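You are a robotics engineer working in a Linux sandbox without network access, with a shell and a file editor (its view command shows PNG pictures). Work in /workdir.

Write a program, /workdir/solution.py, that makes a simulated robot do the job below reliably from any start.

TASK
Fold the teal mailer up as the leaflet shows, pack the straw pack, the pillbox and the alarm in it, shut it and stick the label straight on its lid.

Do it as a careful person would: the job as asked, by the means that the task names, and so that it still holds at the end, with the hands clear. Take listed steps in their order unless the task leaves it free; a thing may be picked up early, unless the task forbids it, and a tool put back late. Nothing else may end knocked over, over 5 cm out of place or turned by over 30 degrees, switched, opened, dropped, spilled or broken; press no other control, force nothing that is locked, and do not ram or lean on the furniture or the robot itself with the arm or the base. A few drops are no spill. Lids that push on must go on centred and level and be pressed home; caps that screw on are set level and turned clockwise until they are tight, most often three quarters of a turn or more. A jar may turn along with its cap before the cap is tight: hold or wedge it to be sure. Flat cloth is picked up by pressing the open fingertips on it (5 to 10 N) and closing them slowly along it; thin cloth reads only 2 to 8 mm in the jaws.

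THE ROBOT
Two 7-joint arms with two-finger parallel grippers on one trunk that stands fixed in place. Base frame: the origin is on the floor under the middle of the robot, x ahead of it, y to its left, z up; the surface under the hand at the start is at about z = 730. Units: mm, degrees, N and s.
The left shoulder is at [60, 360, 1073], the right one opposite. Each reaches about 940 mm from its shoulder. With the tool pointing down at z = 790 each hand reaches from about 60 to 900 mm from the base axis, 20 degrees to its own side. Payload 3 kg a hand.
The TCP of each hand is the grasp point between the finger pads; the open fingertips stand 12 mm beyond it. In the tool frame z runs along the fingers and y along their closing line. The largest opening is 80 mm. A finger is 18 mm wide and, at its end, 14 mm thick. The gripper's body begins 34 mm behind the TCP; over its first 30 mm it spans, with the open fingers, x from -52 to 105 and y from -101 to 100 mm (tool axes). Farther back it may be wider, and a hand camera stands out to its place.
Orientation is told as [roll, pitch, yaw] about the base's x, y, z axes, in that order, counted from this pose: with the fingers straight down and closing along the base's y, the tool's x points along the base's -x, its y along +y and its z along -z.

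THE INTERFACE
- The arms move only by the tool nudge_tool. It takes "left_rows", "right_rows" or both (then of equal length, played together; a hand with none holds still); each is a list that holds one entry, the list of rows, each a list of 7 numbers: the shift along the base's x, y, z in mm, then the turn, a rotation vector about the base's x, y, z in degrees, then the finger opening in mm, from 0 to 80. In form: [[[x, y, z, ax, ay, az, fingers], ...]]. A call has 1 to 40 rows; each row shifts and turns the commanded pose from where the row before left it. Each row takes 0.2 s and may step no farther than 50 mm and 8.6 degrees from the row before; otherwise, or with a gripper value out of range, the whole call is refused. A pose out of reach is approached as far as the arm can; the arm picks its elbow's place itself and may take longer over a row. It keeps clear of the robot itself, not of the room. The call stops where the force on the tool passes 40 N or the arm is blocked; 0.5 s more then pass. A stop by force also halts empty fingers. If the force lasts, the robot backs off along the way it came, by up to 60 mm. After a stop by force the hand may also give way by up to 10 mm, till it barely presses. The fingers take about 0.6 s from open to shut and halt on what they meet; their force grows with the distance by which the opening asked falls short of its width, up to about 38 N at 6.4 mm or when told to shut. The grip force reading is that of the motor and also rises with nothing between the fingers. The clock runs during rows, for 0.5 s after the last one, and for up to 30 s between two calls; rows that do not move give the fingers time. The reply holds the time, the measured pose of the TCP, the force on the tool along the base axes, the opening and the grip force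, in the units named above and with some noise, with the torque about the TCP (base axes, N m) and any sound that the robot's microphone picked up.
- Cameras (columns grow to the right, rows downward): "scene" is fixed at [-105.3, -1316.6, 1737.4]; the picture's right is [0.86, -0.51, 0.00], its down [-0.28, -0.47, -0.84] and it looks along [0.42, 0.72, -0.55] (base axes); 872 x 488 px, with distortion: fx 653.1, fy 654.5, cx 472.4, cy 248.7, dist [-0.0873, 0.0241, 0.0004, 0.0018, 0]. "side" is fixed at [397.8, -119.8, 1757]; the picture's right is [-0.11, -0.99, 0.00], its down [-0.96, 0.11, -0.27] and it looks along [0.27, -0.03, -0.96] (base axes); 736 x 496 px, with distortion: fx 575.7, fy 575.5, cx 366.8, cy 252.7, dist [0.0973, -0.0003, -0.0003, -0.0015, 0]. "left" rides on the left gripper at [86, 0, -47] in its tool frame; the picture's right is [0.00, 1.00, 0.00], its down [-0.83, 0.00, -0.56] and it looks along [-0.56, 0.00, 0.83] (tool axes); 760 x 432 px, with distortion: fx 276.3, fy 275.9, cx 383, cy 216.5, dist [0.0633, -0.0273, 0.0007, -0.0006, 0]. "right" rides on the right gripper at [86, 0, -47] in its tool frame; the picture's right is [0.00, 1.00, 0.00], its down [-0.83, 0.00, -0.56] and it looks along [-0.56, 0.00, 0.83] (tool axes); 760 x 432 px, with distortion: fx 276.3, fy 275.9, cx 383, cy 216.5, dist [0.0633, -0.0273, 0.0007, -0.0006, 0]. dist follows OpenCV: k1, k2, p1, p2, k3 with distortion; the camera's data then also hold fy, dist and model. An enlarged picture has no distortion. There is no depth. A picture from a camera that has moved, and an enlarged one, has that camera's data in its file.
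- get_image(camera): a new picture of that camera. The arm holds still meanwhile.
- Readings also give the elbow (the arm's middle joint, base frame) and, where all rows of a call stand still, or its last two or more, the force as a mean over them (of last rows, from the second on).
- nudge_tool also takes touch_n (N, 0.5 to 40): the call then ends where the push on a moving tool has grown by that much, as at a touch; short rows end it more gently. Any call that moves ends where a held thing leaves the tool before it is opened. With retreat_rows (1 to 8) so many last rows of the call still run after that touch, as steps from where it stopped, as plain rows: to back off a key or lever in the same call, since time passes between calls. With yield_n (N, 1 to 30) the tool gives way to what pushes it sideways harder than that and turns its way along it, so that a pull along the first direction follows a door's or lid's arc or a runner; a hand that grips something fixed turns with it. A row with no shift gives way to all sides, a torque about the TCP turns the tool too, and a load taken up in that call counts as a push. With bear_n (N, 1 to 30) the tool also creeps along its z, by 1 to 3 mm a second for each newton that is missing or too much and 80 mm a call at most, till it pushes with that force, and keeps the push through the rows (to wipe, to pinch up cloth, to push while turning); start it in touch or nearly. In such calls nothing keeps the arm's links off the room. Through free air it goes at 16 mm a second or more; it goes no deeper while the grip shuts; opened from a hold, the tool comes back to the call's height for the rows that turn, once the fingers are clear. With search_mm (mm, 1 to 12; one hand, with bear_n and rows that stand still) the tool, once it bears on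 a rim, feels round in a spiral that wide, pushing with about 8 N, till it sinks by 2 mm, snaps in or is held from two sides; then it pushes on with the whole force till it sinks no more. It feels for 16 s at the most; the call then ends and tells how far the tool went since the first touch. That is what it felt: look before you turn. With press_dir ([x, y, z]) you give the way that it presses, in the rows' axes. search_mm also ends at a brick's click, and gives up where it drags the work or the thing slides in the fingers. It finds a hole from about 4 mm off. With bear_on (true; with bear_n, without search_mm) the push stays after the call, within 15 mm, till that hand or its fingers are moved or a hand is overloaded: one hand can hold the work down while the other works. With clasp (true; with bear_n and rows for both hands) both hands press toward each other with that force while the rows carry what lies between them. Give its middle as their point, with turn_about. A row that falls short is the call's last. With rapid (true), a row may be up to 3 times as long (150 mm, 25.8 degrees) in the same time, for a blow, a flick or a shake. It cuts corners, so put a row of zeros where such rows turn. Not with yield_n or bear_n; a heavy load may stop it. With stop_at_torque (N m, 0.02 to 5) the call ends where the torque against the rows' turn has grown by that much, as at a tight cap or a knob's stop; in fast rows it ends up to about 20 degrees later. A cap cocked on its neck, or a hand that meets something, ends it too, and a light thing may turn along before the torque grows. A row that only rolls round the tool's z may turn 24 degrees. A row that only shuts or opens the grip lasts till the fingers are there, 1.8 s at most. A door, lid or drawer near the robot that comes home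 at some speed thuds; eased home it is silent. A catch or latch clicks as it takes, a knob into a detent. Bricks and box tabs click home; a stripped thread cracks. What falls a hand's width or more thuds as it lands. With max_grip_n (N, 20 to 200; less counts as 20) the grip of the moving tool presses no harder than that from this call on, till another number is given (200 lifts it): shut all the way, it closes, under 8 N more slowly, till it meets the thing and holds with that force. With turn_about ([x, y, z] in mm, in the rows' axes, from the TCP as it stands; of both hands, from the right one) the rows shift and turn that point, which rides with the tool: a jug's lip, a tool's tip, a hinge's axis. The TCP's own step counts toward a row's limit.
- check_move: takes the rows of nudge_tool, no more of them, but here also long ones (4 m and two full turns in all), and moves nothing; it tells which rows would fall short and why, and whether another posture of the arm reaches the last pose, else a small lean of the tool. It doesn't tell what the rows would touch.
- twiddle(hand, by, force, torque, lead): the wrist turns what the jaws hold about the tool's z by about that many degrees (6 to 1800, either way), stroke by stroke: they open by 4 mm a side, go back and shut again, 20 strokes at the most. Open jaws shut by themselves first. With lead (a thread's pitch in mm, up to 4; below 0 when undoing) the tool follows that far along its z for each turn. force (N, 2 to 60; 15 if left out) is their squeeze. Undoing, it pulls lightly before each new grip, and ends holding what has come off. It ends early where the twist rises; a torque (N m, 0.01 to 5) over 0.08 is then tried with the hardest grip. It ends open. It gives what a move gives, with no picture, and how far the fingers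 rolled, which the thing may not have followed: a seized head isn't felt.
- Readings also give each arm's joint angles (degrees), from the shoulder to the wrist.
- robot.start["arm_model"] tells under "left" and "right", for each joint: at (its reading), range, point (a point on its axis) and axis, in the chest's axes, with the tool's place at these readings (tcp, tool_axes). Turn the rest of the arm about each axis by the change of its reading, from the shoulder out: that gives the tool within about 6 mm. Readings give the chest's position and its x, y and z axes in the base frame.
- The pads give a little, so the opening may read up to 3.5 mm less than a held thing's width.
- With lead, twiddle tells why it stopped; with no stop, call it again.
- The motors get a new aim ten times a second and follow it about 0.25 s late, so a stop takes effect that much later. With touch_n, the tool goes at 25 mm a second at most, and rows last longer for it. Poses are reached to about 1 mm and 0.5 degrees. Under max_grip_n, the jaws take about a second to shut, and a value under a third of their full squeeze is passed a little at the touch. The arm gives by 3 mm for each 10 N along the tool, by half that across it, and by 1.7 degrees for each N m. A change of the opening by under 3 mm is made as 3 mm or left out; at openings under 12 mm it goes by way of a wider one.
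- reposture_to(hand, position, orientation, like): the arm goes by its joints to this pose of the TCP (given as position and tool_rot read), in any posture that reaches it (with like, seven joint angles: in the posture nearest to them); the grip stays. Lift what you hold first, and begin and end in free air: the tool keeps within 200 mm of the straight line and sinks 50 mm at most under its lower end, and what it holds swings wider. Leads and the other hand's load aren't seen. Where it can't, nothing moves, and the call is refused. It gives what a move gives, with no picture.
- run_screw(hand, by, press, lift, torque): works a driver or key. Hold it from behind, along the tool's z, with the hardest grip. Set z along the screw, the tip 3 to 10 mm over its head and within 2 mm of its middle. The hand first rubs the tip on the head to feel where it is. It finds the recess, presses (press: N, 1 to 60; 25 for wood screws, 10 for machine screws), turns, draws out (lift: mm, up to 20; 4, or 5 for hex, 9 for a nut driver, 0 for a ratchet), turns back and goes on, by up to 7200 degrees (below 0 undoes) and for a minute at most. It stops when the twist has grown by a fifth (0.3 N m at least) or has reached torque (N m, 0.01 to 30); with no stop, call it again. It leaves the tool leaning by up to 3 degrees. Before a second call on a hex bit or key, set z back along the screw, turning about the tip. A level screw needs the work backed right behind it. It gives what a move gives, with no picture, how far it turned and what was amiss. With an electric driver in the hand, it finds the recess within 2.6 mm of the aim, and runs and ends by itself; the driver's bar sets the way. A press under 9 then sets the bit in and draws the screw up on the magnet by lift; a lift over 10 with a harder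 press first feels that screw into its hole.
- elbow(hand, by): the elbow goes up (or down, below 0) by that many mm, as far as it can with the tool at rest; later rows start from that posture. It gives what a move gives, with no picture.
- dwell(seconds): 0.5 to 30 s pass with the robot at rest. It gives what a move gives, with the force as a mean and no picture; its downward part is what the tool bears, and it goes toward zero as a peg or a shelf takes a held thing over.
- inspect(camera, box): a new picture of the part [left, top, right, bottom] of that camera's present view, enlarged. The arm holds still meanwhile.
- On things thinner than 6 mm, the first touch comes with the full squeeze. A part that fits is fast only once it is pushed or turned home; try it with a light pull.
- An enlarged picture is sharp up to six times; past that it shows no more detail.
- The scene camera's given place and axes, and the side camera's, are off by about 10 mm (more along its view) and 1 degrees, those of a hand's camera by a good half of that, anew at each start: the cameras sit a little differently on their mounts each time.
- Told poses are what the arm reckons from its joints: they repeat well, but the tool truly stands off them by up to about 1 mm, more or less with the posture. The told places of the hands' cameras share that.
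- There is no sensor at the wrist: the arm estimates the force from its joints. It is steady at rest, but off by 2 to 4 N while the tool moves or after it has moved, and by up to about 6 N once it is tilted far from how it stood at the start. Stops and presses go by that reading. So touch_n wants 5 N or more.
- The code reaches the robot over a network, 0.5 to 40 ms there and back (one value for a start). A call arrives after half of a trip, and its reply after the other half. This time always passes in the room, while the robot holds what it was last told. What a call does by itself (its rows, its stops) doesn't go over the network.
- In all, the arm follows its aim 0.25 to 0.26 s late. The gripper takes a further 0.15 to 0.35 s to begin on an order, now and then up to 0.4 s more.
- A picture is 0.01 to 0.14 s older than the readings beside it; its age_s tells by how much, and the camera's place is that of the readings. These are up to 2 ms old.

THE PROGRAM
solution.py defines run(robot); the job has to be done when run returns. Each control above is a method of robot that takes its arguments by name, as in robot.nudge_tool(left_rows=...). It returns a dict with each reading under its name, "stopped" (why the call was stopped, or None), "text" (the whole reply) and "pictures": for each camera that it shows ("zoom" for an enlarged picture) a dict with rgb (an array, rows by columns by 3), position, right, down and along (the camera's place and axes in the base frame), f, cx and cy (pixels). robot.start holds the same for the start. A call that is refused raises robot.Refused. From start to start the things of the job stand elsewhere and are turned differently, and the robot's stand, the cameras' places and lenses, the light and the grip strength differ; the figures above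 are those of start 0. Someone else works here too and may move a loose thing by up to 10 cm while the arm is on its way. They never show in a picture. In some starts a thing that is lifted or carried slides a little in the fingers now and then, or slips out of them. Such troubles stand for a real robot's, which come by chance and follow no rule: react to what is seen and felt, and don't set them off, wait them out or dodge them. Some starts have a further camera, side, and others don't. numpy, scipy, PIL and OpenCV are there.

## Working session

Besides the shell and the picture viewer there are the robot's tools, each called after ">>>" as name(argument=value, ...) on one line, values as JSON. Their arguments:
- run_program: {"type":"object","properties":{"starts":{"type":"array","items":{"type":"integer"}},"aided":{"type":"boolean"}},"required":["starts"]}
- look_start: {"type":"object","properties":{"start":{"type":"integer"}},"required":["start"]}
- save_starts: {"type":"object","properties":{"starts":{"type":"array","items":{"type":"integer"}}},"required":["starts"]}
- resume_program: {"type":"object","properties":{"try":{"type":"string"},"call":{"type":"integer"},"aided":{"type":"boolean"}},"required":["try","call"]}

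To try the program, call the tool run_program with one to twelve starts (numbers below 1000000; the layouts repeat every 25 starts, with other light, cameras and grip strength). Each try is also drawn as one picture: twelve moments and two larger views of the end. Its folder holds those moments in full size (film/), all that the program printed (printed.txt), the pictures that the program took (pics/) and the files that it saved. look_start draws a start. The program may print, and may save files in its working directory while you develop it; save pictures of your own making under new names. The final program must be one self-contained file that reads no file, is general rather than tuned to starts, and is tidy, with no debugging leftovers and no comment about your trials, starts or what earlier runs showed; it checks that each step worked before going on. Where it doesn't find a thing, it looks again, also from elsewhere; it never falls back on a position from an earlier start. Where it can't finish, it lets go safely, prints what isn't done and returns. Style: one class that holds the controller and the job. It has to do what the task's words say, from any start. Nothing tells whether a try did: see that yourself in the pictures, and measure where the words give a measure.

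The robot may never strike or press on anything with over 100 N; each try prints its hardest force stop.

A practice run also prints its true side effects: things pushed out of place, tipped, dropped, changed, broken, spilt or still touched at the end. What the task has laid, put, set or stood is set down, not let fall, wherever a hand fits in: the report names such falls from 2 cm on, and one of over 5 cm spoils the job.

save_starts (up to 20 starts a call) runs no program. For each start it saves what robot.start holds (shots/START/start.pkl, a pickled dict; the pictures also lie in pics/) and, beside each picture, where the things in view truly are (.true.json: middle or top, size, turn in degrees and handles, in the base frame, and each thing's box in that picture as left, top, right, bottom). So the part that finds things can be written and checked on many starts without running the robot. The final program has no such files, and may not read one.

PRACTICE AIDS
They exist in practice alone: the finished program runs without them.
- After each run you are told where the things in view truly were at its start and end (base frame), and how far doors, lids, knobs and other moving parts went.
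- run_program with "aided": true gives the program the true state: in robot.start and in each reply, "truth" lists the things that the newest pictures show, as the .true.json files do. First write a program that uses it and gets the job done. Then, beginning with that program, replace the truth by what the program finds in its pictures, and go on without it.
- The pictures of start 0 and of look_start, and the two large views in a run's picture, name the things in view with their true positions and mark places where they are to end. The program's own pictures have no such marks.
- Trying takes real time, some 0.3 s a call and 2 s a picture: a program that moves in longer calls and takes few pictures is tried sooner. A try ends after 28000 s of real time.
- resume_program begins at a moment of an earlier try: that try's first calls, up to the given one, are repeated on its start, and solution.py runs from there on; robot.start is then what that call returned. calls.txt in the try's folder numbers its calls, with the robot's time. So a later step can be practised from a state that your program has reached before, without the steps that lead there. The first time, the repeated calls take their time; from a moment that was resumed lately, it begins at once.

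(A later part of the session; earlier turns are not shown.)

View /tmp/a.png

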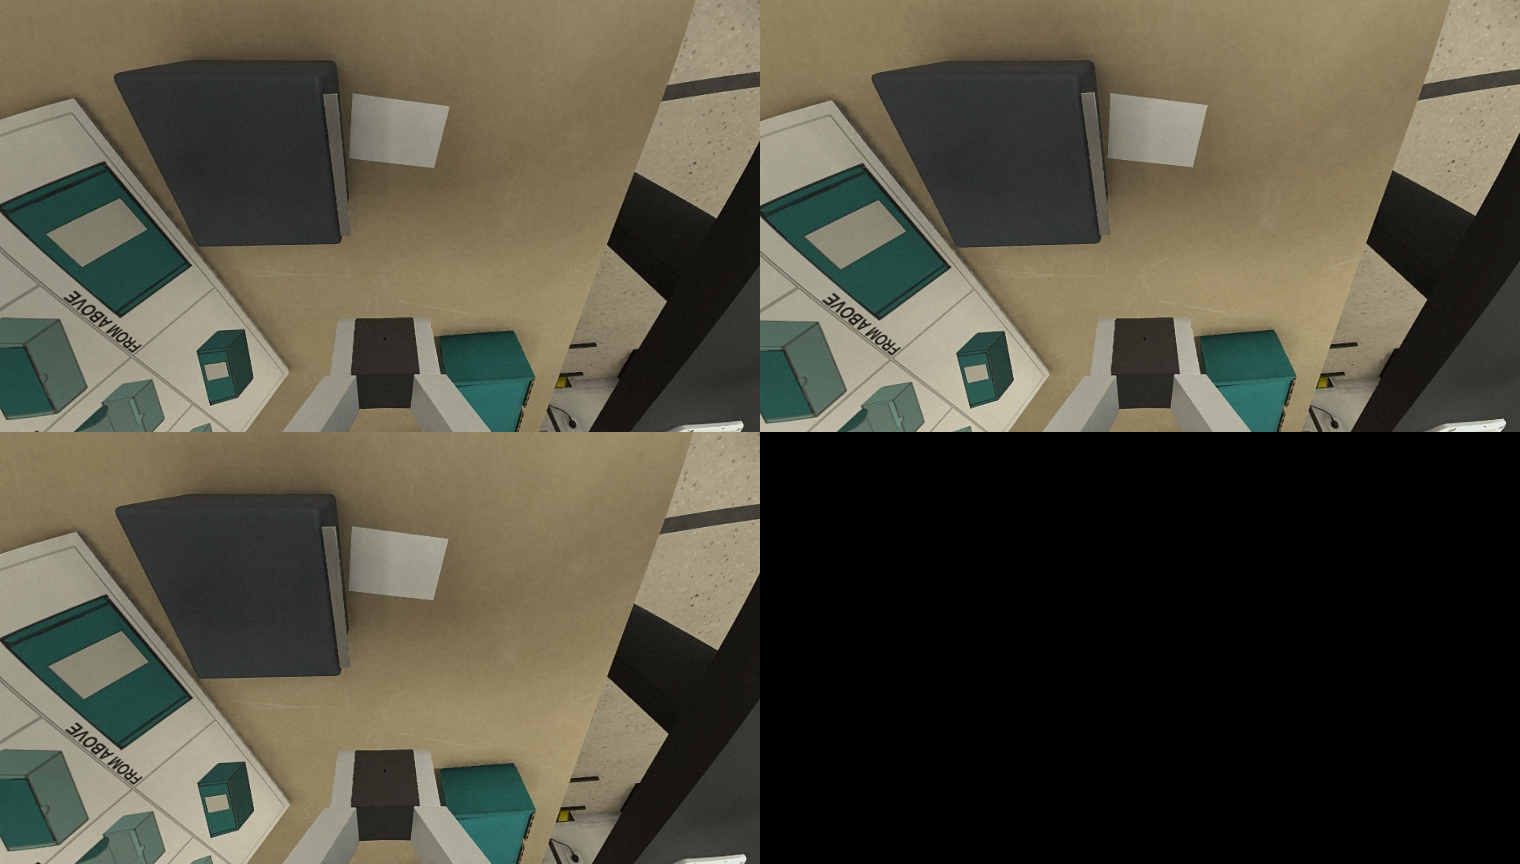

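```bash
cd /workdir; cp main.py solution.py; cp main.py dev/main_102.py; python -c "import solution"
```

```text
(no output)
```

>>> run_program(starts=[3023,3050,3077,3104,3131,3160,3189,3215,3241,3268,3294,3324])

```text
start 3023: the program ran to its end; ended at 1341 s after 635 calls; force stops 0; side effects: none; picture: runs/103_start3023/film.png
truly, at the start (base frame, mm): teal mailer middle [439.0, -27.0, 731.0], turned -69.0 degrees; straw pack middle [528.0, 374.0, 738.0], turned -150.0 degrees; teal mailer inside top [442.0, -25.0, 733.0], turned -69.0 degrees; pillbox middle [619.0, 284.0, 738.0], turned 9.0 degrees; alarm middle [478.0, 250.0, 737.0], turned -132.0 degrees; label middle [483.0, -383.0, 805.0], turned -64.0 degrees; teal mailer right lid wing middle [630.0, -65.0, 731.0], turned to 0.0 degrees (shut 90.0, open 0.0); teal mailer left lid wing middle [554.0, 131.0, 731.0], turned to 0.0 degrees (shut 90.0, open 0.0); teal mailer left back ear middle [474.0, 108.0, 731.0], turned to 0.0 degrees (shut 90.0, open 0.0); teal mailer right back ear middle [555.0, -102.0, 731.0], turned to 0.0 degrees (shut 90.0, open 0.0); teal mailer left inner wall middle [369.0, 154.0, 731.0], turned to -0.0 degrees (shut 90.0, open 0.0); teal mailer left wall top middle [381.0, 123.0, 731.0], turned to -0.0 degrees (shut 90.0, open 0.0); leaflet middle [862.0, 19.0, 863.0], turned -84.0 degrees; teal mailer left outer wall middle [394.0, 90.0, 731.0], turned to -0.0 degrees (shut 90.0, open 0.0); teal mailer right inner wall middle [508.0, -207.0, 731.0], turned to -0.0 degrees (shut 90.0, open 0.0); teal mailer right wall top middle [496.0, -176.0, 731.0], turned to -0.0 degrees (shut 90.0, open 0.0)
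truly, at the end (base frame, mm): teal mailer middle [481.0, -3.0, 731.0], turned -91.0 degrees; straw pack middle [486.0, -3.0, 741.0], turned -91.0 degrees; teal mailer inside top [485.0, -3.0, 733.0], turned -91.0 degrees; pillbox middle [485.0, -3.0, 757.0], turned 89.0 degrees; alarm middle [484.0, -1.0, 772.0], turned -91.0 degrees; label middle [482.0, -23.0, 794.0], turned -91.0 degrees; teal mailer left wall top middle [482.0, 87.0, 794.0], turned to 91.1 degrees (shut 90.0, open 0.0); teal mailer right wall top middle [480.0, -94.0, 794.0], turned to 93.5 degrees (shut 90.0, open 0.0); teal mailer right lid wing middle [481.0, -84.0, 769.0], turned to 94.7 degrees (shut 90.0, open 0.0); teal mailer left lid wing middle [483.0, 77.0, 769.0], turned to 93.8 degrees (shut 90.0, open 0.0); teal mailer right outer wall middle [480.0, -97.0, 763.0], turned to 89.6 degrees (shut 90.0, open 0.0); teal mailer left outer wall middle [482.0, 90.0, 763.0], turned to 89.6 degrees (shut 90.0, open 0.0); teal mailer left inner wall middle [482.0, 83.0, 764.0], turned to 88.3 degrees (shut 90.0, open 0.0); teal mailer right inner wall middle [480.0, -90.0, 763.0], turned to 85.8 degrees (shut 90.0, open 0.0); teal mailer left front ear middle [453.0, 87.0, 762.0], turned to 89.4 degrees (shut 90.0, open 0.0); teal mailer right back ear middle [508.0, -94.0, 761.0], turned to 89.5 degrees (shut 90.0, open 0.0)
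truly, parts that move: teal mailer right lid wing turns from 90 (shut) to 0 (open) degrees: 0 at the start, -1.4 to 158.8 on the way, 94.7 at the end; teal mailer left lid wing turns from 90 (shut) to 0 (open) degrees: 0 at the start, -2 to 158.2 on the way, 93.8 at the end; teal mailer left back ear turns from 90 (shut) to 0 (open) degrees: 0 at the start, -27.6 to 151.5 on the way, 89.5 at the end; teal mailer right back ear turns from 90 (shut) to 0 (open) degrees: 0 at the start, -12.5 to 150.1 on the way, 89.5 at the end; teal mailer left inner wall turns from 90 (shut) to 0 (open) degrees: -0 at the start, -0 to 104.6 on the way, 88.3 at the end; teal mailer left wall top turns from 90 (shut) to 0 (open) degrees: -0 at the start, -0 to 98 on the way, 91.1 at the end; teal mailer left outer wall turns from 90 (shut) to 0 (open) degrees: -0 at the start, -0.1 to 90.4 on the way, 89.6 at the end; teal mailer right inner wall turns from 90 (shut) to 0 (open) degrees: -0 at the start, -0 to 118 on the way, 85.8 at the end
Interrupted: the item slipped out of the fingers
The mailer is folded, packed, shut and labelled.

start 3050: the program ran to its end; ended at 1295 s after 615 calls; force stops 1, the hardest at 40 N; side effects: none; picture: runs/103_start3050/film.png
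truly, at the start (base frame, mm): teal mailer middle [615.0, -197.0, 731.0], turned -50.0 degrees; straw pack middle [654.0, 167.0, 738.0], turned -102.0 degrees; teal mailer inside top [618.0, -195.0, 733.0], turned -50.0 degrees; pillbox middle [544.0, 79.0, 738.0], turned -176.0 degrees; alarm middle [730.0, 230.0, 737.0], turned -99.0 degrees; label middle [617.0, -499.0, 805.0], turned -97.0 degrees; teal mailer front wall middle [552.0, -250.0, 731.0], turned to 0.0 degrees (shut 90.0, open 0.0); teal mailer right front ear middle [624.0, -336.0, 731.0], turned to -0.0 degrees (shut 90.0, open 0.0); teal mailer right outer wall middle [695.0, -293.0, 731.0], turned to -0.0 degrees (shut 90.0, open 0.0); teal mailer left front ear middle [480.0, -163.0, 731.0], turned to -0.0 degrees (shut 90.0, open 0.0); teal mailer right wall top middle [717.0, -320.0, 731.0], turned to -0.0 degrees (shut 90.0, open 0.0); teal mailer back wall middle [679.0, -144.0, 731.0], turned to -0.0 degrees (shut 90.0, open 0.0); teal mailer right inner wall middle [739.0, -346.0, 731.0], turned to -0.0 degrees (shut 90.0, open 0.0); teal mailer left outer wall middle [535.0, -101.0, 731.0], turned to -0.0 degrees (shut 90.0, open 0.0); teal mailer left lid wing middle [674.0, -11.0, 731.0], turned to 0.0 degrees (shut 90.0, open 0.0); label feeder middle [660.0, -505.0, 767.0], turned -97.0 degrees
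truly, at the end (base frame, mm): teal mailer middle [500.0, 58.0, 731.0], turned -90.0 degrees; straw pack middle [505.0, 56.0, 741.0], turned 90.0 degrees; teal mailer inside top [504.0, 58.0, 733.0], turned -90.0 degrees; pillbox middle [504.0, 57.0, 757.0], turned -90.0 degrees; alarm middle [506.0, 60.0, 772.0], turned -91.0 degrees; label middle [501.0, 39.0, 794.0], turned -90.0 degrees; teal mailer left wall top middle [500.0, 148.0, 794.0], turned to 90.7 degrees (shut 90.0, open 0.0); teal mailer right wall top middle [501.0, -32.0, 794.0], turned to 93.4 degrees (shut 90.0, open 0.0); teal mailer right lid wing middle [502.0, -23.0, 769.0], turned to 94.2 degrees (shut 90.0, open 0.0); teal mailer left lid wing middle [502.0, 137.0, 769.0], turned to 95.8 degrees (shut 90.0, open 0.0); teal mailer right outer wall middle [501.0, -36.0, 763.0], turned to 89.6 degrees (shut 90.0, open 0.0); teal mailer left outer wall middle [500.0, 151.0, 763.0], turned to 89.6 degrees (shut 90.0, open 0.0); teal mailer left inner wall middle [500.0, 144.0, 764.0], turned to 88.6 degrees (shut 90.0, open 0.0); teal mailer right inner wall middle [501.0, -29.0, 763.0], turned to 85.9 degrees (shut 90.0, open 0.0); teal mailer left front ear middle [471.0, 148.0, 762.0], turned to 89.4 degrees (shut 90.0, open 0.0); teal mailer left back ear middle [528.0, 148.0, 761.0], turned to 89.5 degrees (shut 90.0, open 0.0)
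truly, parts that move: teal mailer front wall turns from 90 (shut) to 0 (open) degrees: 0 at the start, 0 to 142.3 on the way, 89.4 at the end; teal mailer right front ear turns from 90 (shut) to 0 (open) degrees: -0 at the start, -16.5 to 157.5 on the way, 89.4 at the end; teal mailer right outer wall turns from 90 (shut) to 0 (open) degrees: -0 at the start, -0.1 to 90.4 on the way, 89.6 at the end; teal mailer left front ear turns from 90 (shut) to 0 (open) degrees: -0 at the start, -16.5 to 153.1 on the way, 89.4 at the end; teal mailer right wall top turns from 90 (shut) to 0 (open) degrees: -0 at the start, -0 to 93.9 on the way, 93.4 at the end; teal mailer back wall turns from 90 (shut) to 0 (open) degrees: -0 at the start, -0 to 145.5 on the way, 91 at the end; teal mailer right inner wall turns from 90 (shut) to 0 (open) degrees: -0 at the start, -0 to 117 on the way, 85.9 at the end; teal mailer left outer wall turns from 90 (shut) to 0 (open) degrees: -0 at the start, -0.1 to 90.4 on the way, 89.6 at the end
Interrupted: the label is not in the fingers
Interrupted: stopped in row 5 (right hand): the force on the tool passed its limit at 40 N (the readings are from after the stop); the commanded pose is now the measured one
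The mailer is folded, packed, shut and labelled.

start 3077: the program ran to its end; ended at 1245 s after 581 calls; force stops 0; side effects: none; picture: runs/103_start3077/film.png
truly, at the start (base frame, mm): teal mailer middle [550.0, -129.0, 731.0], turned -91.0 degrees; straw pack middle [551.0, 356.0, 738.0], turned 20.0 degrees; teal mailer inside top [554.0, -129.0, 733.0], turned -91.0 degrees; pillbox middle [744.0, 181.0, 738.0], turned -162.0 degrees; alarm middle [861.0, 8.0, 737.0], turned 115.0 degrees; label middle [613.0, -456.0, 805.0], turned -78.0 degrees; teal mailer left inner wall middle [552.0, 64.0, 731.0], turned to -0.0 degrees (shut 90.0, open 0.0); teal mailer right front ear middle [468.0, -241.0, 731.0], turned to -0.0 degrees (shut 90.0, open 0.0); teal mailer left wall top middle [552.0, 31.0, 731.0], turned to -0.0 degrees (shut 90.0, open 0.0); teal mailer right outer wall middle [549.0, -254.0, 731.0], turned to -0.0 degrees (shut 90.0, open 0.0); teal mailer front wall middle [468.0, -129.0, 731.0], turned to 0.0 degrees (shut 90.0, open 0.0); teal mailer right wall top middle [549.0, -289.0, 731.0], turned to -0.0 degrees (shut 90.0, open 0.0); teal mailer left outer wall middle [552.0, -4.0, 731.0], turned to -0.0 degrees (shut 90.0, open 0.0); teal mailer left back ear middle [633.0, -18.0, 731.0], turned to 0.0 degrees (shut 90.0, open 0.0); teal mailer right inner wall middle [549.0, -323.0, 731.0], turned to -0.0 degrees (shut 90.0, open 0.0); teal mailer right back ear middle [631.0, -243.0, 731.0], turned to 0.0 degrees (shut 90.0, open 0.0)
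truly, at the end (base frame, mm): teal mailer middle [499.0, 56.0, 731.0], turned -90.0 degrees; straw pack middle [503.0, 55.0, 741.0], turned 90.0 degrees; teal mailer inside top [503.0, 56.0, 733.0], turned -90.0 degrees; pillbox middle [502.0, 57.0, 757.0], turned -90.0 degrees; alarm middle [501.0, 59.0, 772.0], turned -90.0 degrees; label middle [502.0, 34.0, 794.0], turned -89.0 degrees; teal mailer right wall top middle [499.0, -34.0, 794.0], turned to 93.8 degrees (shut 90.0, open 0.0); teal mailer left wall top middle [498.0, 146.0, 795.0], turned to 90.4 degrees (shut 90.0, open 0.0); teal mailer right lid wing middle [501.0, -24.0, 769.0], turned to 94.4 degrees (shut 90.0, open 0.0); teal mailer right outer wall middle [499.0, -37.0, 763.0], turned to 89.6 degrees (shut 90.0, open 0.0); teal mailer left lid wing middle [500.0, 137.0, 769.0], turned to 93.8 degrees (shut 90.0, open 0.0); teal mailer left outer wall middle [498.0, 150.0, 763.0], turned to 89.6 degrees (shut 90.0, open 0.0); teal mailer right inner wall middle [499.0, -30.0, 763.0], turned to 85.5 degrees (shut 90.0, open 0.0); teal mailer left inner wall middle [498.0, 143.0, 764.0], turned to 88.9 degrees (shut 90.0, open 0.0); teal mailer left front ear middle [469.0, 146.0, 762.0], turned to 89.5 degrees (shut 90.0, open 0.0); teal mailer right back ear middle [527.0, -34.0, 761.0], turned to 89.5 degrees (shut 90.0, open 0.0)
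truly, parts that move: teal mailer left inner wall turns from 90 (shut) to 0 (open) degrees: -0 at the start, -0 to 116.1 on the way, 88.9 at the end; teal mailer right front ear turns from 90 (shut) to 0 (open) degrees: -0 at the start, -17.2 to 153.1 on the way, 89.4 at the end; teal mailer left wall top turns from 90 (shut) to 0 (open) degrees: -0 at the start, -0 to 97.5 on the way, 90.4 at the end; teal mailer right outer wall turns from 90 (shut) to 0 (open) degrees: -0 at the start, -0.1 to 90.4 on the way, 89.6 at the end; teal mailer front wall turns from 90 (shut) to 0 (open) degrees: 0 at the start, 0 to 142.6 on the way, 89.3 at the end; teal mailer right wall top turns from 90 (shut) to 0 (open) degrees: -0 at the start, -0 to 94.2 on the way, 93.8 at the end; teal mailer left outer wall turns from 90 (shut) to 0 (open) degrees: -0 at the start, -0.1 to 90.4 on the way, 89.6 at the end; teal mailer left back ear turns from 90 (shut) to 0 (open) degrees: 0 at the start, -23.3 to 147.8 on the way, 89.5 at the end
The mailer is folded, packed, shut and labelled.

start 3104: the program ran to its end; ended at 1192 s after 549 calls; force stops 0; side effects: none; picture: runs/103_start3104/film.png
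truly, at the start (base frame, mm): teal mailer middle [434.0, -172.0, 731.0], turned -78.0 degrees; straw pack middle [606.0, 267.0, 738.0], turned 71.0 degrees; teal mailer inside top [438.0, -171.0, 733.0], turned -78.0 degrees; pillbox middle [662.0, 127.0, 738.0], turned 164.0 degrees; alarm middle [513.0, 139.0, 737.0], turned 169.0 degrees; label middle [605.0, -410.0, 805.0], turned -98.0 degrees; teal mailer right back ear middle [537.0, -265.0, 731.0], turned to 0.0 degrees (shut 90.0, open 0.0); teal mailer right wall top middle [467.0, -328.0, 731.0], turned to -0.0 degrees (shut 90.0, open 0.0); teal mailer right outer wall middle [460.0, -294.0, 731.0], turned to -0.0 degrees (shut 90.0, open 0.0); teal mailer right inner wall middle [474.0, -361.0, 731.0], turned to -0.0 degrees (shut 90.0, open 0.0); label feeder middle [648.0, -416.0, 767.0], turned -98.0 degrees; teal mailer right lid wing middle [616.0, -240.0, 731.0], turned to 0.0 degrees (shut 90.0, open 0.0); teal mailer back wall middle [515.0, -154.0, 731.0], turned to -0.0 degrees (shut 90.0, open 0.0); teal mailer right front ear middle [377.0, -299.0, 731.0], turned to -0.0 degrees (shut 90.0, open 0.0); teal mailer lid middle [595.0, -138.0, 731.0], turned to -0.0 degrees (shut 90.0, open 0.0); teal mailer tuck flap middle [671.0, -122.0, 731.0], turned to -0.0 degrees (shut 90.0, open 0.0)
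truly, at the end (base frame, mm): teal mailer middle [488.0, -7.0, 731.0], turned -91.0 degrees; straw pack middle [494.0, -6.0, 741.0], turned 88.0 degrees; teal mailer inside top [492.0, -7.0, 733.0], turned -91.0 degrees; pillbox middle [493.0, -4.0, 757.0], turned 89.0 degrees; alarm middle [492.0, -5.0, 772.0], turned 85.0 degrees; label middle [489.0, -29.0, 794.0], turned -92.0 degrees; teal mailer right wall top middle [486.0, -97.0, 794.0], turned to 94.1 degrees (shut 90.0, open 0.0); teal mailer left wall top middle [490.0, 83.0, 794.0], turned to 90.6 degrees (shut 90.0, open 0.0); teal mailer right lid wing middle [488.0, -88.0, 769.0], turned to 94.2 degrees (shut 90.0, open 0.0); teal mailer right outer wall middle [486.0, -101.0, 763.0], turned to 89.6 degrees (shut 90.0, open 0.0); teal mailer left lid wing middle [492.0, 73.0, 769.0], turned to 94.2 degrees (shut 90.0, open 0.0); teal mailer left outer wall middle [490.0, 86.0, 763.0], turned to 89.6 degrees (shut 90.0, open 0.0); teal mailer right inner wall middle [486.0, -94.0, 763.0], turned to 85.2 degrees (shut 90.0, open 0.0); teal mailer left inner wall middle [490.0, 79.0, 764.0], turned to 88.7 degrees (shut 90.0, open 0.0); teal mailer right front ear middle [457.0, -97.0, 762.0], turned to 89.4 degrees (shut 90.0, open 0.0); teal mailer left front ear middle [461.0, 83.0, 762.0], turned to 89.4 degrees (shut 90.0, open 0.0)
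truly, parts that move: teal mailer right back ear turns from 90 (shut) to 0 (open) degrees: 0 at the start, -8 to 150.7 on the way, 89.5 at the end; teal mailer right wall top turns from 90 (shut) to 0 (open) degrees: -0 at the start, -0 to 94.3 on the way, 94.1 at the end; teal mailer right outer wall turns from 90 (shut) to 0 (open) degrees: -0 at the start, -0.1 to 90.4 on the way, 89.6 at the end; teal mailer right inner wall turns from 90 (shut) to 0 (open) degrees: -0 at the start, -0 to 118.4 on the way, 85.2 at the end; teal mailer right lid wing turns from 90 (shut) to 0 (open) degrees: 0 at the start, -1.4 to 158.8 on the way, 94.2 at the end; teal mailer back wall turns from 90 (shut) to 0 (open) degrees: -0 at the start, -0 to 145.1 on the way, 91.1 at the end; teal mailer right front ear turns from 90 (shut) to 0 (open) degrees: -0 at the start, -24.4 to 154.5 on the way, 89.4 at the end; teal mailer lid turns from 90 (shut) to 0 (open) degrees: -0 at the start, -100.3 to 91.5 on the way, 91.5 at the end
The mailer is folded, packed, shut and labelled.

start 3131: the program ran to its end; ended at 1192 s after 551 calls; force stops 0; side effects: none; picture: runs/103_start3131/film.png
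truly, at the start (base frame, mm): teal mailer middle [420.0, -37.0, 731.0], turned -94.0 degrees; straw pack middle [598.0, 343.0, 738.0], turned -98.0 degrees; teal mailer inside top [424.0, -38.0, 733.0], turned -94.0 degrees; pillbox middle [693.0, 340.0, 738.0], turned 52.0 degrees; alarm middle [385.0, 362.0, 737.0], turned -114.0 degrees; label middle [622.0, -354.0, 805.0], turned -68.0 degrees; teal mailer left inner wall middle [432.0, 156.0, 731.0], turned to -0.0 degrees (shut 90.0, open 0.0); teal mailer right lid wing middle [577.0, -153.0, 731.0], turned to 0.0 degrees (shut 90.0, open 0.0); label feeder middle [662.0, -338.0, 767.0], turned -68.0 degrees; teal mailer right back ear middle [494.0, -155.0, 731.0], turned to 0.0 degrees (shut 90.0, open 0.0); teal mailer left wall top middle [430.0, 122.0, 731.0], turned to -0.0 degrees (shut 90.0, open 0.0); teal mailer left back ear middle [508.0, 70.0, 731.0], turned to 0.0 degrees (shut 90.0, open 0.0); teal mailer lid middle [584.0, -48.0, 731.0], turned to -0.0 degrees (shut 90.0, open 0.0); teal mailer left lid wing middle [590.0, 57.0, 731.0], turned to 0.0 degrees (shut 90.0, open 0.0); teal mailer tuck flap middle [662.0, -52.0, 731.0], turned to -0.0 degrees (shut 90.0, open 0.0); teal mailer left outer wall middle [428.0, 87.0, 731.0], turned to -0.0 degrees (shut 90.0, open 0.0)
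truly, at the end (base frame, mm): teal mailer middle [463.0, -3.0, 731.0], turned -90.0 degrees; straw pack middle [468.0, -2.0, 741.0], turned -90.0 degrees; teal mailer inside top [467.0, -3.0, 733.0], turned -90.0 degrees; pillbox middle [466.0, -1.0, 757.0], turned 91.0 degrees; alarm middle [465.0, -4.0, 772.0], turned 90.0 degrees; label middle [465.0, -24.0, 794.0], turned -89.0 degrees; teal mailer right wall top middle [464.0, -93.0, 794.0], turned to 93.9 degrees (shut 90.0, open 0.0); teal mailer left wall top middle [462.0, 87.0, 794.0], turned to 90.7 degrees (shut 90.0, open 0.0); teal mailer right lid wing middle [465.0, -83.0, 769.0], turned to 94.2 degrees (shut 90.0, open 0.0); teal mailer left lid wing middle [464.0, 79.0, 769.0], turned to 91.0 degrees (shut 90.0, open 0.0); teal mailer right outer wall middle [464.0, -96.0, 763.0], turned to 89.6 degrees (shut 90.0, open 0.0); teal mailer left outer wall middle [462.0, 91.0, 763.0], turned to 89.6 degrees (shut 90.0, open 0.0); teal mailer right inner wall middle [464.0, -89.0, 763.0], turned to 85.4 degrees (shut 90.0, open 0.0); teal mailer left inner wall middle [462.0, 84.0, 764.0], turned to 88.6 degrees (shut 90.0, open 0.0); teal mailer right front ear middle [434.0, -93.0, 762.0], turned to 89.4 degrees (shut 90.0, open 0.0); teal mailer right back ear middle [492.0, -93.0, 761.0], turned to 89.5 degrees (shut 90.0, open 0.0)
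truly, parts that move: teal mailer left inner wall turns from 90 (shut) to 0 (open) degrees: -0 at the start, -0 to 105.6 on the way, 88.6 at the end; teal mailer right lid wing turns from 90 (shut) to 0 (open) degrees: 0 at the start, -0.3 to 158.3 on the way, 94.2 at the end; teal mailer right back ear turns from 90 (shut) to 0 (open) degrees: 0 at the start, -11.4 to 149.6 on the way, 89.5 at the end; teal mailer left wall top turns from 90 (shut) to 0 (open) degrees: -0 at the start, -0 to 97.8 on the way, 90.7 at the end; teal mailer left back ear turns from 90 (shut) to 0 (open) degrees: 0 at the start, -25.7 to 150.1 on the way, 89.5 at the end; teal mailer lid turns from 90 (shut) to 0 (open) degrees: -0 at the start, -101.2 to 91.5 on the way, 91.5 at the end; teal mailer left lid wing turns from 90 (shut) to 0 (open) degrees: 0 at the start, -2.2 to 158.9 on the way, 91 at the end; teal mailer tuck flap turns from 90 (shut) to 0 (open) degrees: -0 at the start, -0.8 to 117.9 on the way, 88.1 at the end
The mailer is folded, packed, shut and labelled.

start 3160: the program ran to its end; ended at 1438 s after 705 calls; force stops 1, the hardest at 41 N; side effects: none; picture: runs/103_start3160/film.png
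truly, at the start (base frame, mm): teal mailer middle [584.0, 60.0, 731.0], turned 38.0 degrees; straw pack middle [685.0, 277.0, 738.0], turned 12.0 degrees; teal mailer inside top [581.0, 63.0, 733.0], turned 38.0 degrees; pillbox middle [901.0, 338.0, 738.0], turned 41.0 degrees; alarm middle [520.0, 407.0, 737.0], turned 91.0 degrees; label middle [815.0, -351.0, 805.0], turned -69.0 degrees; teal mailer left wall top middle [458.0, -40.0, 731.0], turned to -0.0 degrees (shut 90.0, open 0.0); teal mailer left outer wall middle [486.0, -18.0, 731.0], turned to -0.0 degrees (shut 90.0, open 0.0); teal mailer left inner wall middle [432.0, -61.0, 731.0], turned to -0.0 degrees (shut 90.0, open 0.0); teal mailer left front ear middle [546.0, -74.0, 731.0], turned to -0.0 degrees (shut 90.0, open 0.0); teal mailer left back ear middle [445.0, 54.0, 731.0], turned to 0.0 degrees (shut 90.0, open 0.0); teal mailer front wall middle [635.0, -5.0, 731.0], turned to 0.0 degrees (shut 90.0, open 0.0); teal mailer back wall middle [532.0, 125.0, 731.0], turned to -0.0 degrees (shut 90.0, open 0.0); teal mailer left lid wing middle [399.0, 123.0, 731.0], turned to 0.0 degrees (shut 90.0, open 0.0); teal mailer right lid wing middle [564.0, 254.0, 731.0], turned to 0.0 degrees (shut 90.0, open 0.0); teal mailer tuck flap middle [433.0, 249.0, 731.0], turned to -0.0 degrees (shut 90.0, open 0.0)
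truly, at the end (base frame, mm): teal mailer middle [499.0, 54.0, 731.0], turned -90.0 degrees; straw pack middle [504.0, 54.0, 741.0], turned 90.0 degrees; teal mailer inside top [503.0, 54.0, 733.0], turned -90.0 degrees; pillbox middle [504.0, 55.0, 757.0], turned 91.0 degrees; alarm middle [502.0, 67.0, 772.0], turned 86.0 degrees; label middle [501.0, 33.0, 794.0], turned -89.0 degrees; teal mailer right wall top middle [500.0, -36.0, 794.0], turned to 93.4 degrees (shut 90.0, open 0.0); teal mailer left wall top middle [499.0, 144.0, 794.0], turned to 91.4 degrees (shut 90.0, open 0.0); teal mailer right lid wing middle [501.0, -26.0, 769.0], turned to 93.3 degrees (shut 90.0, open 0.0); teal mailer right outer wall middle [500.0, -39.0, 763.0], turned to 89.6 degrees (shut 90.0, open 0.0); teal mailer left lid wing middle [501.0, 135.0, 769.0], turned to 94.0 degrees (shut 90.0, open 0.0); teal mailer left outer wall middle [499.0, 148.0, 763.0], turned to 89.6 degrees (shut 90.0, open 0.0); teal mailer right inner wall middle [500.0, -32.0, 763.0], turned to 85.9 degrees (shut 90.0, open 0.0); teal mailer left inner wall middle [499.0, 141.0, 764.0], turned to 87.9 degrees (shut 90.0, open 0.0); teal mailer right front ear middle [470.0, -36.0, 762.0], turned to 89.4 degrees (shut 90.0, open 0.0); teal mailer right back ear middle [528.0, -36.0, 761.0], turned to 89.5 degrees (shut 90.0, open 0.0)
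truly, parts that move: teal mailer left wall top turns from 90 (shut) to 0 (open) degrees: -0 at the start, -0 to 97.9 on the way, 91.4 at the end; teal mailer left outer wall turns from 90 (shut) to 0 (open) degrees: -0 at the start, -0.4 to 90.4 on the way, 89.6 at the end; teal mailer left inner wall turns from 90 (shut) to 0 (open) degrees: -0 at the start, -0 to 100.9 on the way, 87.9 at the end; teal mailer left front ear turns from 90 (shut) to 0 (open) degrees: -0 at the start, -14 to 156.6 on the way, 89.4 at the end; teal mailer left back ear turns from 90 (shut) to 0 (open) degrees: 0 at the start, -19.6 to 147.5 on the way, 89.5 at the end; teal mailer front wall turns from 90 (shut) to 0 (open) degrees: 0 at the start, 0 to 141.7 on the way, 89.4 at the end; teal mailer back wall turns from 90 (shut) to 0 (open) degrees: -0 at the start, -0 to 144.8 on the way, 91 at the end; teal mailer left lid wing turns from 90 (shut) to 0 (open) degrees: 0 at the start, -1.6 to 159.5 on the way, 94 at the end
Interrupted: the item slipped out of the fingers
Interrupted: the item slipped out of the fingers
The mailer is folded, packed, shut and labelled.

start 3189: the program ran to its end; ended at 1183 s after 555 calls; force stops 0; side effects: none; picture: runs/103_start3189/film.png
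truly, at the start (base frame, mm): teal mailer middle [599.0, -141.0, 731.0], turned -115.0 degrees; straw pack middle [626.0, 282.0, 738.0], turned -100.0 degrees; teal mailer inside top [602.0, -143.0, 733.0], turned -115.0 degrees; pillbox middle [787.0, 292.0, 738.0], turned -89.0 degrees; alarm middle [536.0, 232.0, 737.0], turned -85.0 degrees; label middle [841.0, -440.0, 805.0], turned -112.0 degrees; teal mailer right wall top middle [530.0, -285.0, 731.0], turned to -0.0 degrees (shut 90.0, open 0.0); teal mailer right front ear middle [477.0, -208.0, 731.0], turned to -0.0 degrees (shut 90.0, open 0.0); teal mailer right outer wall middle [545.0, -254.0, 731.0], turned to -0.0 degrees (shut 90.0, open 0.0); teal mailer right inner wall middle [516.0, -316.0, 731.0], turned to -0.0 degrees (shut 90.0, open 0.0); teal mailer right back ear middle [624.0, -278.0, 731.0], turned to 0.0 degrees (shut 90.0, open 0.0); teal mailer front wall middle [524.0, -106.0, 731.0], turned to 0.0 degrees (shut 90.0, open 0.0); teal mailer back wall middle [674.0, -177.0, 731.0], turned to -0.0 degrees (shut 90.0, open 0.0); teal mailer right lid wing middle [702.0, -306.0, 731.0], turned to 0.0 degrees (shut 90.0, open 0.0); teal mailer lid middle [747.0, -211.0, 731.0], turned to -0.0 degrees (shut 90.0, open 0.0); teal mailer left front ear middle [573.0, -4.0, 731.0], turned to -0.0 degrees (shut 90.0, open 0.0)
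truly, at the end (base frame, mm): teal mailer middle [502.0, 56.0, 731.0], turned -89.0 degrees; straw pack middle [507.0, 56.0, 741.0], turned -89.0 degrees; teal mailer inside top [506.0, 56.0, 733.0], turned -89.0 degrees; pillbox middle [507.0, 55.0, 757.0], turned -89.0 degrees; alarm middle [505.0, 58.0, 772.0], turned -90.0 degrees; label middle [506.0, 36.0, 794.0], turned -92.0 degrees; teal mailer left wall top middle [501.0, 146.0, 795.0], turned to 90.3 degrees (shut 90.0, open 0.0); teal mailer right wall top middle [503.0, -35.0, 794.0], turned to 93.6 degrees (shut 90.0, open 0.0); teal mailer left lid wing middle [502.0, 136.0, 769.0], turned to 93.1 degrees (shut 90.0, open 0.0); teal mailer right lid wing middle [505.0, -25.0, 769.0], turned to 93.2 degrees (shut 90.0, open 0.0); teal mailer left outer wall middle [501.0, 149.0, 763.0], turned to 89.6 degrees (shut 90.0, open 0.0); teal mailer right outer wall middle [503.0, -38.0, 763.0], turned to 89.6 degrees (shut 90.0, open 0.0); teal mailer left inner wall middle [501.0, 142.0, 764.0], turned to 89.0 degrees (shut 90.0, open 0.0); teal mailer right inner wall middle [503.0, -31.0, 763.0], turned to 85.8 degrees (shut 90.0, open 0.0); teal mailer right front ear middle [474.0, -35.0, 762.0], turned to 89.4 degrees (shut 90.0, open 0.0); teal mailer left front ear middle [472.0, 145.0, 762.0], turned to 89.4 degrees (shut 90.0, open 0.0)
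truly, parts that move: teal mailer right wall top turns from 90 (shut) to 0 (open) degrees: -0 at the start, -0 to 93.8 on the way, 93.6 at the end; teal mailer right front ear turns from 90 (shut) to 0 (open) degrees: -0 at the start, -17.1 to 155.8 on the way, 89.4 at the end; teal mailer right outer wall turns from 90 (shut) to 0 (open) degrees: -0 at the start, -0.1 to 90.5 on the way, 89.6 at the end; teal mailer right inner wall turns from 90 (shut) to 0 (open) degrees: -0 at the start, -0 to 118.5 on the way, 85.8 at the end; teal mailer right back ear turns from 90 (shut) to 0 (open) degrees: 0 at the start, -7.5 to 150 on the way, 89.5 at the end; teal mailer front wall turns from 90 (shut) to 0 (open) degrees: 0 at the start, 0 to 142.6 on the way, 89.4 at the end; teal mailer back wall turns from 90 (shut) to 0 (open) degrees: -0 at the start, -0 to 144.7 on the way, 91 at the end; teal mailer right lid wing turns from 90 (shut) to 0 (open) degrees: 0 at the start, -0.3 to 156.4 on the way, 93.2 at the end
The mailer is folded, packed, shut and labelled.

start 3215: the program ran to its end; ended at 1224 s after 564 calls; force stops 0; side effects: none; picture: runs/103_start3215/film.png
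truly, at the start (base frame, mm): teal mailer middle [604.0, -161.0, 731.0], turned -55.0 degrees; straw pack middle [567.0, 152.0, 738.0], turned -108.0 degrees; teal mailer inside top [607.0, -159.0, 733.0], turned -55.0 degrees; pillbox middle [705.0, 313.0, 738.0], turned 95.0 degrees; alarm middle [606.0, 299.0, 737.0], turned 109.0 degrees; label middle [676.0, -501.0, 805.0], turned -65.0 degrees; teal mailer front wall middle [536.0, -208.0, 731.0], turned to 0.0 degrees (shut 90.0, open 0.0); teal mailer right front ear middle [602.0, -300.0, 731.0], turned to -0.0 degrees (shut 90.0, open 0.0); teal mailer left front ear middle [473.0, -116.0, 731.0], turned to -0.0 degrees (shut 90.0, open 0.0); teal mailer left inner wall middle [493.0, -2.0, 731.0], turned to -0.0 degrees (shut 90.0, open 0.0); teal mailer right outer wall middle [676.0, -263.0, 731.0], turned to -0.0 degrees (shut 90.0, open 0.0); teal mailer left outer wall middle [532.0, -59.0, 731.0], turned to -0.0 degrees (shut 90.0, open 0.0); teal mailer right wall top middle [696.0, -292.0, 731.0], turned to -0.0 degrees (shut 90.0, open 0.0); teal mailer left wall top middle [512.0, -30.0, 731.0], turned to -0.0 degrees (shut 90.0, open 0.0); teal mailer left lid wing middle [678.0, 19.0, 731.0], turned to 0.0 degrees (shut 90.0, open 0.0); teal mailer left back ear middle [606.0, -22.0, 731.0], turned to 0.0 degrees (shut 90.0, open 0.0)
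truly, at the end (base frame, mm): teal mailer middle [478.0, -6.0, 731.0], turned -89.0 degrees; straw pack middle [483.0, -5.0, 741.0], turned -89.0 degrees; teal mailer inside top [482.0, -6.0, 733.0], turned -89.0 degrees; pillbox middle [482.0, -6.0, 757.0], turned 91.0 degrees; alarm middle [481.0, -4.0, 772.0], turned 90.0 degrees; label middle [481.0, -26.0, 794.0], turned -89.0 degrees; teal mailer right wall top middle [479.0, -96.0, 794.0], turned to 93.8 degrees (shut 90.0, open 0.0); teal mailer left wall top middle [477.0, 84.0, 794.0], turned to 91.1 degrees (shut 90.0, open 0.0); teal mailer right lid wing middle [481.0, -86.0, 769.0], turned to 94.0 degrees (shut 90.0, open 0.0); teal mailer left lid wing middle [479.0, 76.0, 769.0], turned to 90.6 degrees (shut 90.0, open 0.0); teal mailer right outer wall middle [479.0, -99.0, 763.0], turned to 89.6 degrees (shut 90.0, open 0.0); teal mailer left outer wall middle [477.0, 88.0, 763.0], turned to 89.6 degrees (shut 90.0, open 0.0); teal mailer right inner wall middle [479.0, -92.0, 763.0], turned to 85.6 degrees (shut 90.0, open 0.0); teal mailer left inner wall middle [477.0, 81.0, 764.0], turned to 88.3 degrees (shut 90.0, open 0.0); teal mailer right front ear middle [450.0, -96.0, 762.0], turned to 89.4 degrees (shut 90.0, open 0.0); teal mailer right back ear middle [508.0, -96.0, 761.0], turned to 89.5 degrees (shut 90.0, open 0.0)
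truly, parts that move: teal mailer front wall turns from 90 (shut) to 0 (open) degrees: 0 at the start, 0 to 144.7 on the way, 89.3 at the end; teal mailer right front ear turns from 90 (shut) to 0 (open) degrees: -0 at the start, -22.9 to 155.6 on the way, 89.4 at the end; teal mailer left front ear turns from 90 (shut) to 0 (open) degrees: -0 at the start, -22.9 to 152.1 on the way, 89.4 at the end; teal mailer left inner wall turns from 90 (shut) to 0 (open) degrees: -0 at the start, -0 to 109 on the way, 88.3 at the end; teal mailer right outer wall turns from 90 (shut) to 0 (open) degrees: -0 at the start, -0.1 to 90.5 on the way, 89.6 at the end; teal mailer left outer wall turns from 90 (shut) to 0 (open) degrees: -0 at the start, -0.1 to 90.4 on the way, 89.6 at the end; teal mailer right wall top turns from 90 (shut) to 0 (open) degrees: -0 at the start, -0 to 94.1 on the way, 93.8 at the end; teal mailer left wall top turns from 90 (shut) to 0 (open) degrees: -0 at the start, -0 to 97.8 on the way, 91.1 at the end
The mailer is folded, packed, shut and labelled.

start 3241: the program ran to its end; ended at 1298 s after 602 calls; force stops 1, the hardest at 40 N; side effects: none; picture: runs/103_start3241/film.png
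truly, at the start (base frame, mm): teal mailer middle [387.0, 33.0, 731.0], turned -81.0 degrees; straw pack middle [494.0, 496.0, 738.0], turned -2.0 degrees; teal mailer inside top [391.0, 34.0, 733.0], turned -81.0 degrees; pillbox middle [432.0, 360.0, 738.0], turned 139.0 degrees; alarm middle [468.0, 258.0, 737.0], turned 141.0 degrees; label middle [467.0, -302.0, 805.0], turned -119.0 degrees; teal mailer right lid wing middle [566.0, -45.0, 731.0], turned to 0.0 degrees (shut 90.0, open 0.0); teal mailer right back ear middle [485.0, -65.0, 731.0], turned to 0.0 degrees (shut 90.0, open 0.0); label feeder middle [505.0, -323.0, 767.0], turned -119.0 degrees; teal mailer tuck flap middle [626.0, 71.0, 731.0], turned to -0.0 degrees (shut 90.0, open 0.0); teal mailer lid middle [549.0, 59.0, 731.0], turned to -0.0 degrees (shut 90.0, open 0.0); leaflet middle [877.0, 82.0, 863.0], turned -107.0 degrees; teal mailer right inner wall middle [417.0, -158.0, 731.0], turned to -0.0 degrees (shut 90.0, open 0.0); teal mailer right wall top middle [412.0, -125.0, 731.0], turned to -0.0 degrees (shut 90.0, open 0.0); teal mailer right outer wall middle [406.0, -90.0, 731.0], turned to -0.0 degrees (shut 90.0, open 0.0); teal mailer back wall middle [469.0, 46.0, 731.0], turned to -0.0 degrees (shut 90.0, open 0.0)
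truly, at the end (base frame, mm): teal mailer middle [503.0, 56.0, 731.0], turned -90.0 degrees; teal mailer inside top [507.0, 56.0, 733.0], turned -90.0 degrees; pillbox middle [508.0, 57.0, 757.0], turned 90.0 degrees; alarm middle [506.0, 58.0, 772.0], turned 90.0 degrees; label middle [503.0, 36.0, 794.0], turned -90.0 degrees; teal mailer left wall top middle [503.0, 146.0, 794.0], turned to 91.1 degrees (shut 90.0, open 0.0); teal mailer right wall top middle [503.0, -34.0, 794.0], turned to 93.8 degrees (shut 90.0, open 0.0); teal mailer left lid wing middle [504.0, 136.0, 769.0], turned to 94.4 degrees (shut 90.0, open 0.0); teal mailer right lid wing middle [504.0, -24.0, 769.0], turned to 93.5 degrees (shut 90.0, open 0.0); teal mailer left outer wall middle [503.0, 150.0, 763.0], turned to 89.6 degrees (shut 90.0, open 0.0); teal mailer right outer wall middle [503.0, -37.0, 763.0], turned to 89.6 degrees (shut 90.0, open 0.0); teal mailer left inner wall middle [503.0, 143.0, 764.0], turned to 88.2 degrees (shut 90.0, open 0.0); teal mailer right inner wall middle [503.0, -30.0, 763.0], turned to 85.5 degrees (shut 90.0, open 0.0); teal mailer left front ear middle [473.0, 146.0, 762.0], turned to 89.4 degrees (shut 90.0, open 0.0); teal mailer right front ear middle [473.0, -34.0, 762.0], turned to 89.4 degrees (shut 90.0, open 0.0); teal mailer left back ear middle [531.0, 146.0, 761.0], turned to 89.5 degrees (shut 90.0, open 0.0)
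truly, parts that move: teal mailer right lid wing turns from 90 (shut) to 0 (open) degrees: 0 at the start, 0 to 157.8 on the way, 93.5 at the end; teal mailer right back ear turns from 90 (shut) to 0 (open) degrees: 0 at the start, -8.9 to 149.4 on the way, 89.5 at the end; teal mailer tuck flap turns from 90 (shut) to 0 (open) degrees: -0 at the start, -0.6 to 118.2 on the way, 88.1 at the end; teal mailer lid turns from 90 (shut) to 0 (open) degrees: -0 at the start, -100.5 to 91.5 on the way, 91.5 at the end; teal mailer right inner wall turns from 90 (shut) to 0 (open) degrees: -0 at the start, -0 to 111.8 on the way, 85.5 at the end; teal mailer right wall top turns from 90 (shut) to 0 (open) degrees: -0 at the start, -0 to 93.9 on the way, 93.8 at the end; teal mailer right outer wall turns from 90 (shut) to 0 (open) degrees: -0 at the start, -0.2 to 90.4 on the way, 89.6 at the end; teal mailer back wall turns from 90 (shut) to 0 (open) degrees: -0 at the start, -0 to 145.6 on the way, 91.1 at the end
The mailer is folded, packed, shut and labelled.

start 3268: the program ran to its end; ended at 1391 s after 663 calls; force stops 0; side effects: none; picture: runs/103_start3268/film.png
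truly, at the start (base frame, mm): teal mailer middle [597.0, -168.0, 731.0], turned -60.0 degrees; straw pack middle [801.0, 202.0, 738.0], turned -72.0 degrees; teal mailer inside top [601.0, -166.0, 733.0], turned -60.0 degrees; pillbox middle [700.0, 149.0, 738.0], turned 67.0 degrees; alarm middle [449.0, 157.0, 737.0], turned 142.0 degrees; label middle [767.0, -469.0, 805.0], turned -101.0 degrees; teal mailer right front ear middle [583.0, -306.0, 731.0], turned to -0.0 degrees (shut 90.0, open 0.0); teal mailer right outer wall middle [659.0, -276.0, 731.0], turned to -0.0 degrees (shut 90.0, open 0.0); teal mailer left inner wall middle [501.0, 0.0, 731.0], turned to -0.0 degrees (shut 90.0, open 0.0); teal mailer right wall top middle [677.0, -307.0, 731.0], turned to -0.0 degrees (shut 90.0, open 0.0); teal mailer front wall middle [526.0, -209.0, 731.0], turned to 0.0 degrees (shut 90.0, open 0.0); teal mailer right inner wall middle [694.0, -336.0, 731.0], turned to -0.0 degrees (shut 90.0, open 0.0); teal mailer left lid wing middle [688.0, 5.0, 731.0], turned to 0.0 degrees (shut 90.0, open 0.0); teal mailer left back ear middle [612.0, -30.0, 731.0], turned to 0.0 degrees (shut 90.0, open 0.0); teal mailer left wall top middle [518.0, -29.0, 731.0], turned to -0.0 degrees (shut 90.0, open 0.0); teal mailer right back ear middle [724.0, -225.0, 731.0], turned to 0.0 degrees (shut 90.0, open 0.0)
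truly, at the end (base frame, mm): teal mailer middle [480.0, -2.0, 731.0], turned -89.0 degrees; straw pack middle [484.0, -3.0, 741.0], turned 90.0 degrees; teal mailer inside top [484.0, -2.0, 733.0], turned -89.0 degrees; pillbox middle [481.0, -1.0, 757.0], turned 91.0 degrees; alarm middle [484.0, -1.0, 772.0], turned 91.0 degrees; label middle [481.0, -22.0, 794.0], turned -88.0 degrees; teal mailer left wall top middle [479.0, 88.0, 795.0], turned to 90.3 degrees (shut 90.0, open 0.0); teal mailer right wall top middle [481.0, -92.0, 794.0], turned to 93.2 degrees (shut 90.0, open 0.0); teal mailer left lid wing middle [480.0, 78.0, 769.0], turned to 95.5 degrees (shut 90.0, open 0.0); teal mailer right lid wing middle [482.0, -83.0, 769.0], turned to 93.0 degrees (shut 90.0, open 0.0); teal mailer left outer wall middle [479.0, 92.0, 763.0], turned to 89.6 degrees (shut 90.0, open 0.0); teal mailer right outer wall middle [481.0, -95.0, 763.0], turned to 89.6 degrees (shut 90.0, open 0.0); teal mailer left inner wall middle [479.0, 85.0, 764.0], turned to 89.1 degrees (shut 90.0, open 0.0); teal mailer right inner wall middle [481.0, -88.0, 763.0], turned to 86.2 degrees (shut 90.0, open 0.0); teal mailer right front ear middle [452.0, -92.0, 762.0], turned to 89.4 degrees (shut 90.0, open 0.0); teal mailer left front ear middle [449.0, 88.0, 762.0], turned to 89.4 degrees (shut 90.0, open 0.0)
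truly, parts that move: teal mailer right front ear turns from 90 (shut) to 0 (open) degrees: -0 at the start, -18.1 to 155.4 on the way, 89.4 at the end; teal mailer right outer wall turns from 90 (shut) to 0 (open) degrees: -0 at the start, -0.1 to 90.5 on the way, 89.6 at the end; teal mailer left inner wall turns from 90 (shut) to 0 (open) degrees: -0 at the start, -0 to 110.4 on the way, 89.1 at the end; teal mailer right wall top turns from 90 (shut) to 0 (open) degrees: -0 at the start, -0 to 94.1 on the way, 93.2 at the end; teal mailer front wall turns from 90 (shut) to 0 (open) degrees: 0 at the start, 0 to 143 on the way, 89.3 at the end; teal mailer right inner wall turns from 90 (shut) to 0 (open) degrees: -0 at the start, -0 to 120 on the way, 86.2 at the end; teal mailer left lid wing turns from 90 (shut) to 0 (open) degrees: 0 at the start, -1.3 to 160.3 on the way, 95.5 at the end; teal mailer left back ear turns from 90 (shut) to 0 (open) degrees: 0 at the start, -19.3 to 149.4 on the way, 89.5 at the end
Interrupted: the item slipped out of the fingers
The mailer is folded, packed, shut and labelled.

start 3294: the program ran to its end; ended at 1318 s after 626 calls; force stops 0; side effects: none; picture: runs/103_start3294/film.png
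truly, at the start (base frame, mm): teal mailer middle [475.0, -145.0, 731.0], turned -88.0 degrees; straw pack middle [620.0, 138.0, 738.0], turned 83.0 degrees; teal mailer inside top [479.0, -145.0, 733.0], turned -88.0 degrees; pillbox middle [767.0, 230.0, 738.0], turned 57.0 degrees; alarm middle [470.0, 303.0, 737.0], turned 95.0 degrees; label middle [548.0, -455.0, 805.0], turned -95.0 degrees; teal mailer right wall top middle [481.0, -305.0, 731.0], turned to -0.0 degrees (shut 90.0, open 0.0); label feeder middle [591.0, -459.0, 767.0], turned -95.0 degrees; teal mailer right inner wall middle [483.0, -339.0, 731.0], turned to -0.0 degrees (shut 90.0, open 0.0); teal mailer right back ear middle [561.0, -255.0, 731.0], turned to 0.0 degrees (shut 90.0, open 0.0); teal mailer right outer wall middle [480.0, -270.0, 731.0], turned to -0.0 degrees (shut 90.0, open 0.0); teal mailer right lid wing middle [643.0, -244.0, 731.0], turned to 0.0 degrees (shut 90.0, open 0.0); teal mailer right front ear middle [398.0, -261.0, 731.0], turned to -0.0 degrees (shut 90.0, open 0.0); teal mailer back wall middle [558.0, -142.0, 731.0], turned to -0.0 degrees (shut 90.0, open 0.0); teal mailer lid middle [639.0, -139.0, 731.0], turned to -0.0 degrees (shut 90.0, open 0.0); teal mailer front wall middle [392.0, -149.0, 731.0], turned to 0.0 degrees (shut 90.0, open 0.0)
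truly, at the end (base frame, mm): teal mailer middle [474.0, -4.0, 731.0], turned -90.0 degrees; straw pack middle [478.0, -3.0, 741.0], turned 90.0 degrees; teal mailer inside top [478.0, -4.0, 733.0], turned -90.0 degrees; pillbox middle [478.0, -3.0, 757.0], turned 91.0 degrees; alarm middle [476.0, -3.0, 772.0], turned 91.0 degrees; label middle [477.0, -25.0, 794.0], turned -89.0 degrees; teal mailer right wall top middle [474.0, -94.0, 794.0], turned to 93.7 degrees (shut 90.0, open 0.0); teal mailer left wall top middle [474.0, 86.0, 794.0], turned to 91.0 degrees (shut 90.0, open 0.0); teal mailer right lid wing middle [476.0, -84.0, 769.0], turned to 94.1 degrees (shut 90.0, open 0.0); teal mailer left lid wing middle [475.0, 77.0, 769.0], turned to 93.0 degrees (shut 90.0, open 0.0); teal mailer right outer wall middle [474.0, -97.0, 763.0], turned to 89.6 degrees (shut 90.0, open 0.0); teal mailer left outer wall middle [474.0, 90.0, 763.0], turned to 89.6 degrees (shut 90.0, open 0.0); teal mailer right inner wall middle [474.0, -90.0, 763.0], turned to 85.6 degrees (shut 90.0, open 0.0); teal mailer left inner wall middle [474.0, 83.0, 764.0], turned to 88.4 degrees (shut 90.0, open 0.0); teal mailer right front ear middle [445.0, -94.0, 762.0], turned to 89.4 degrees (shut 90.0, open 0.0); teal mailer right back ear middle [502.0, -94.0, 761.0], turned to 89.5 degrees (shut 90.0, open 0.0)
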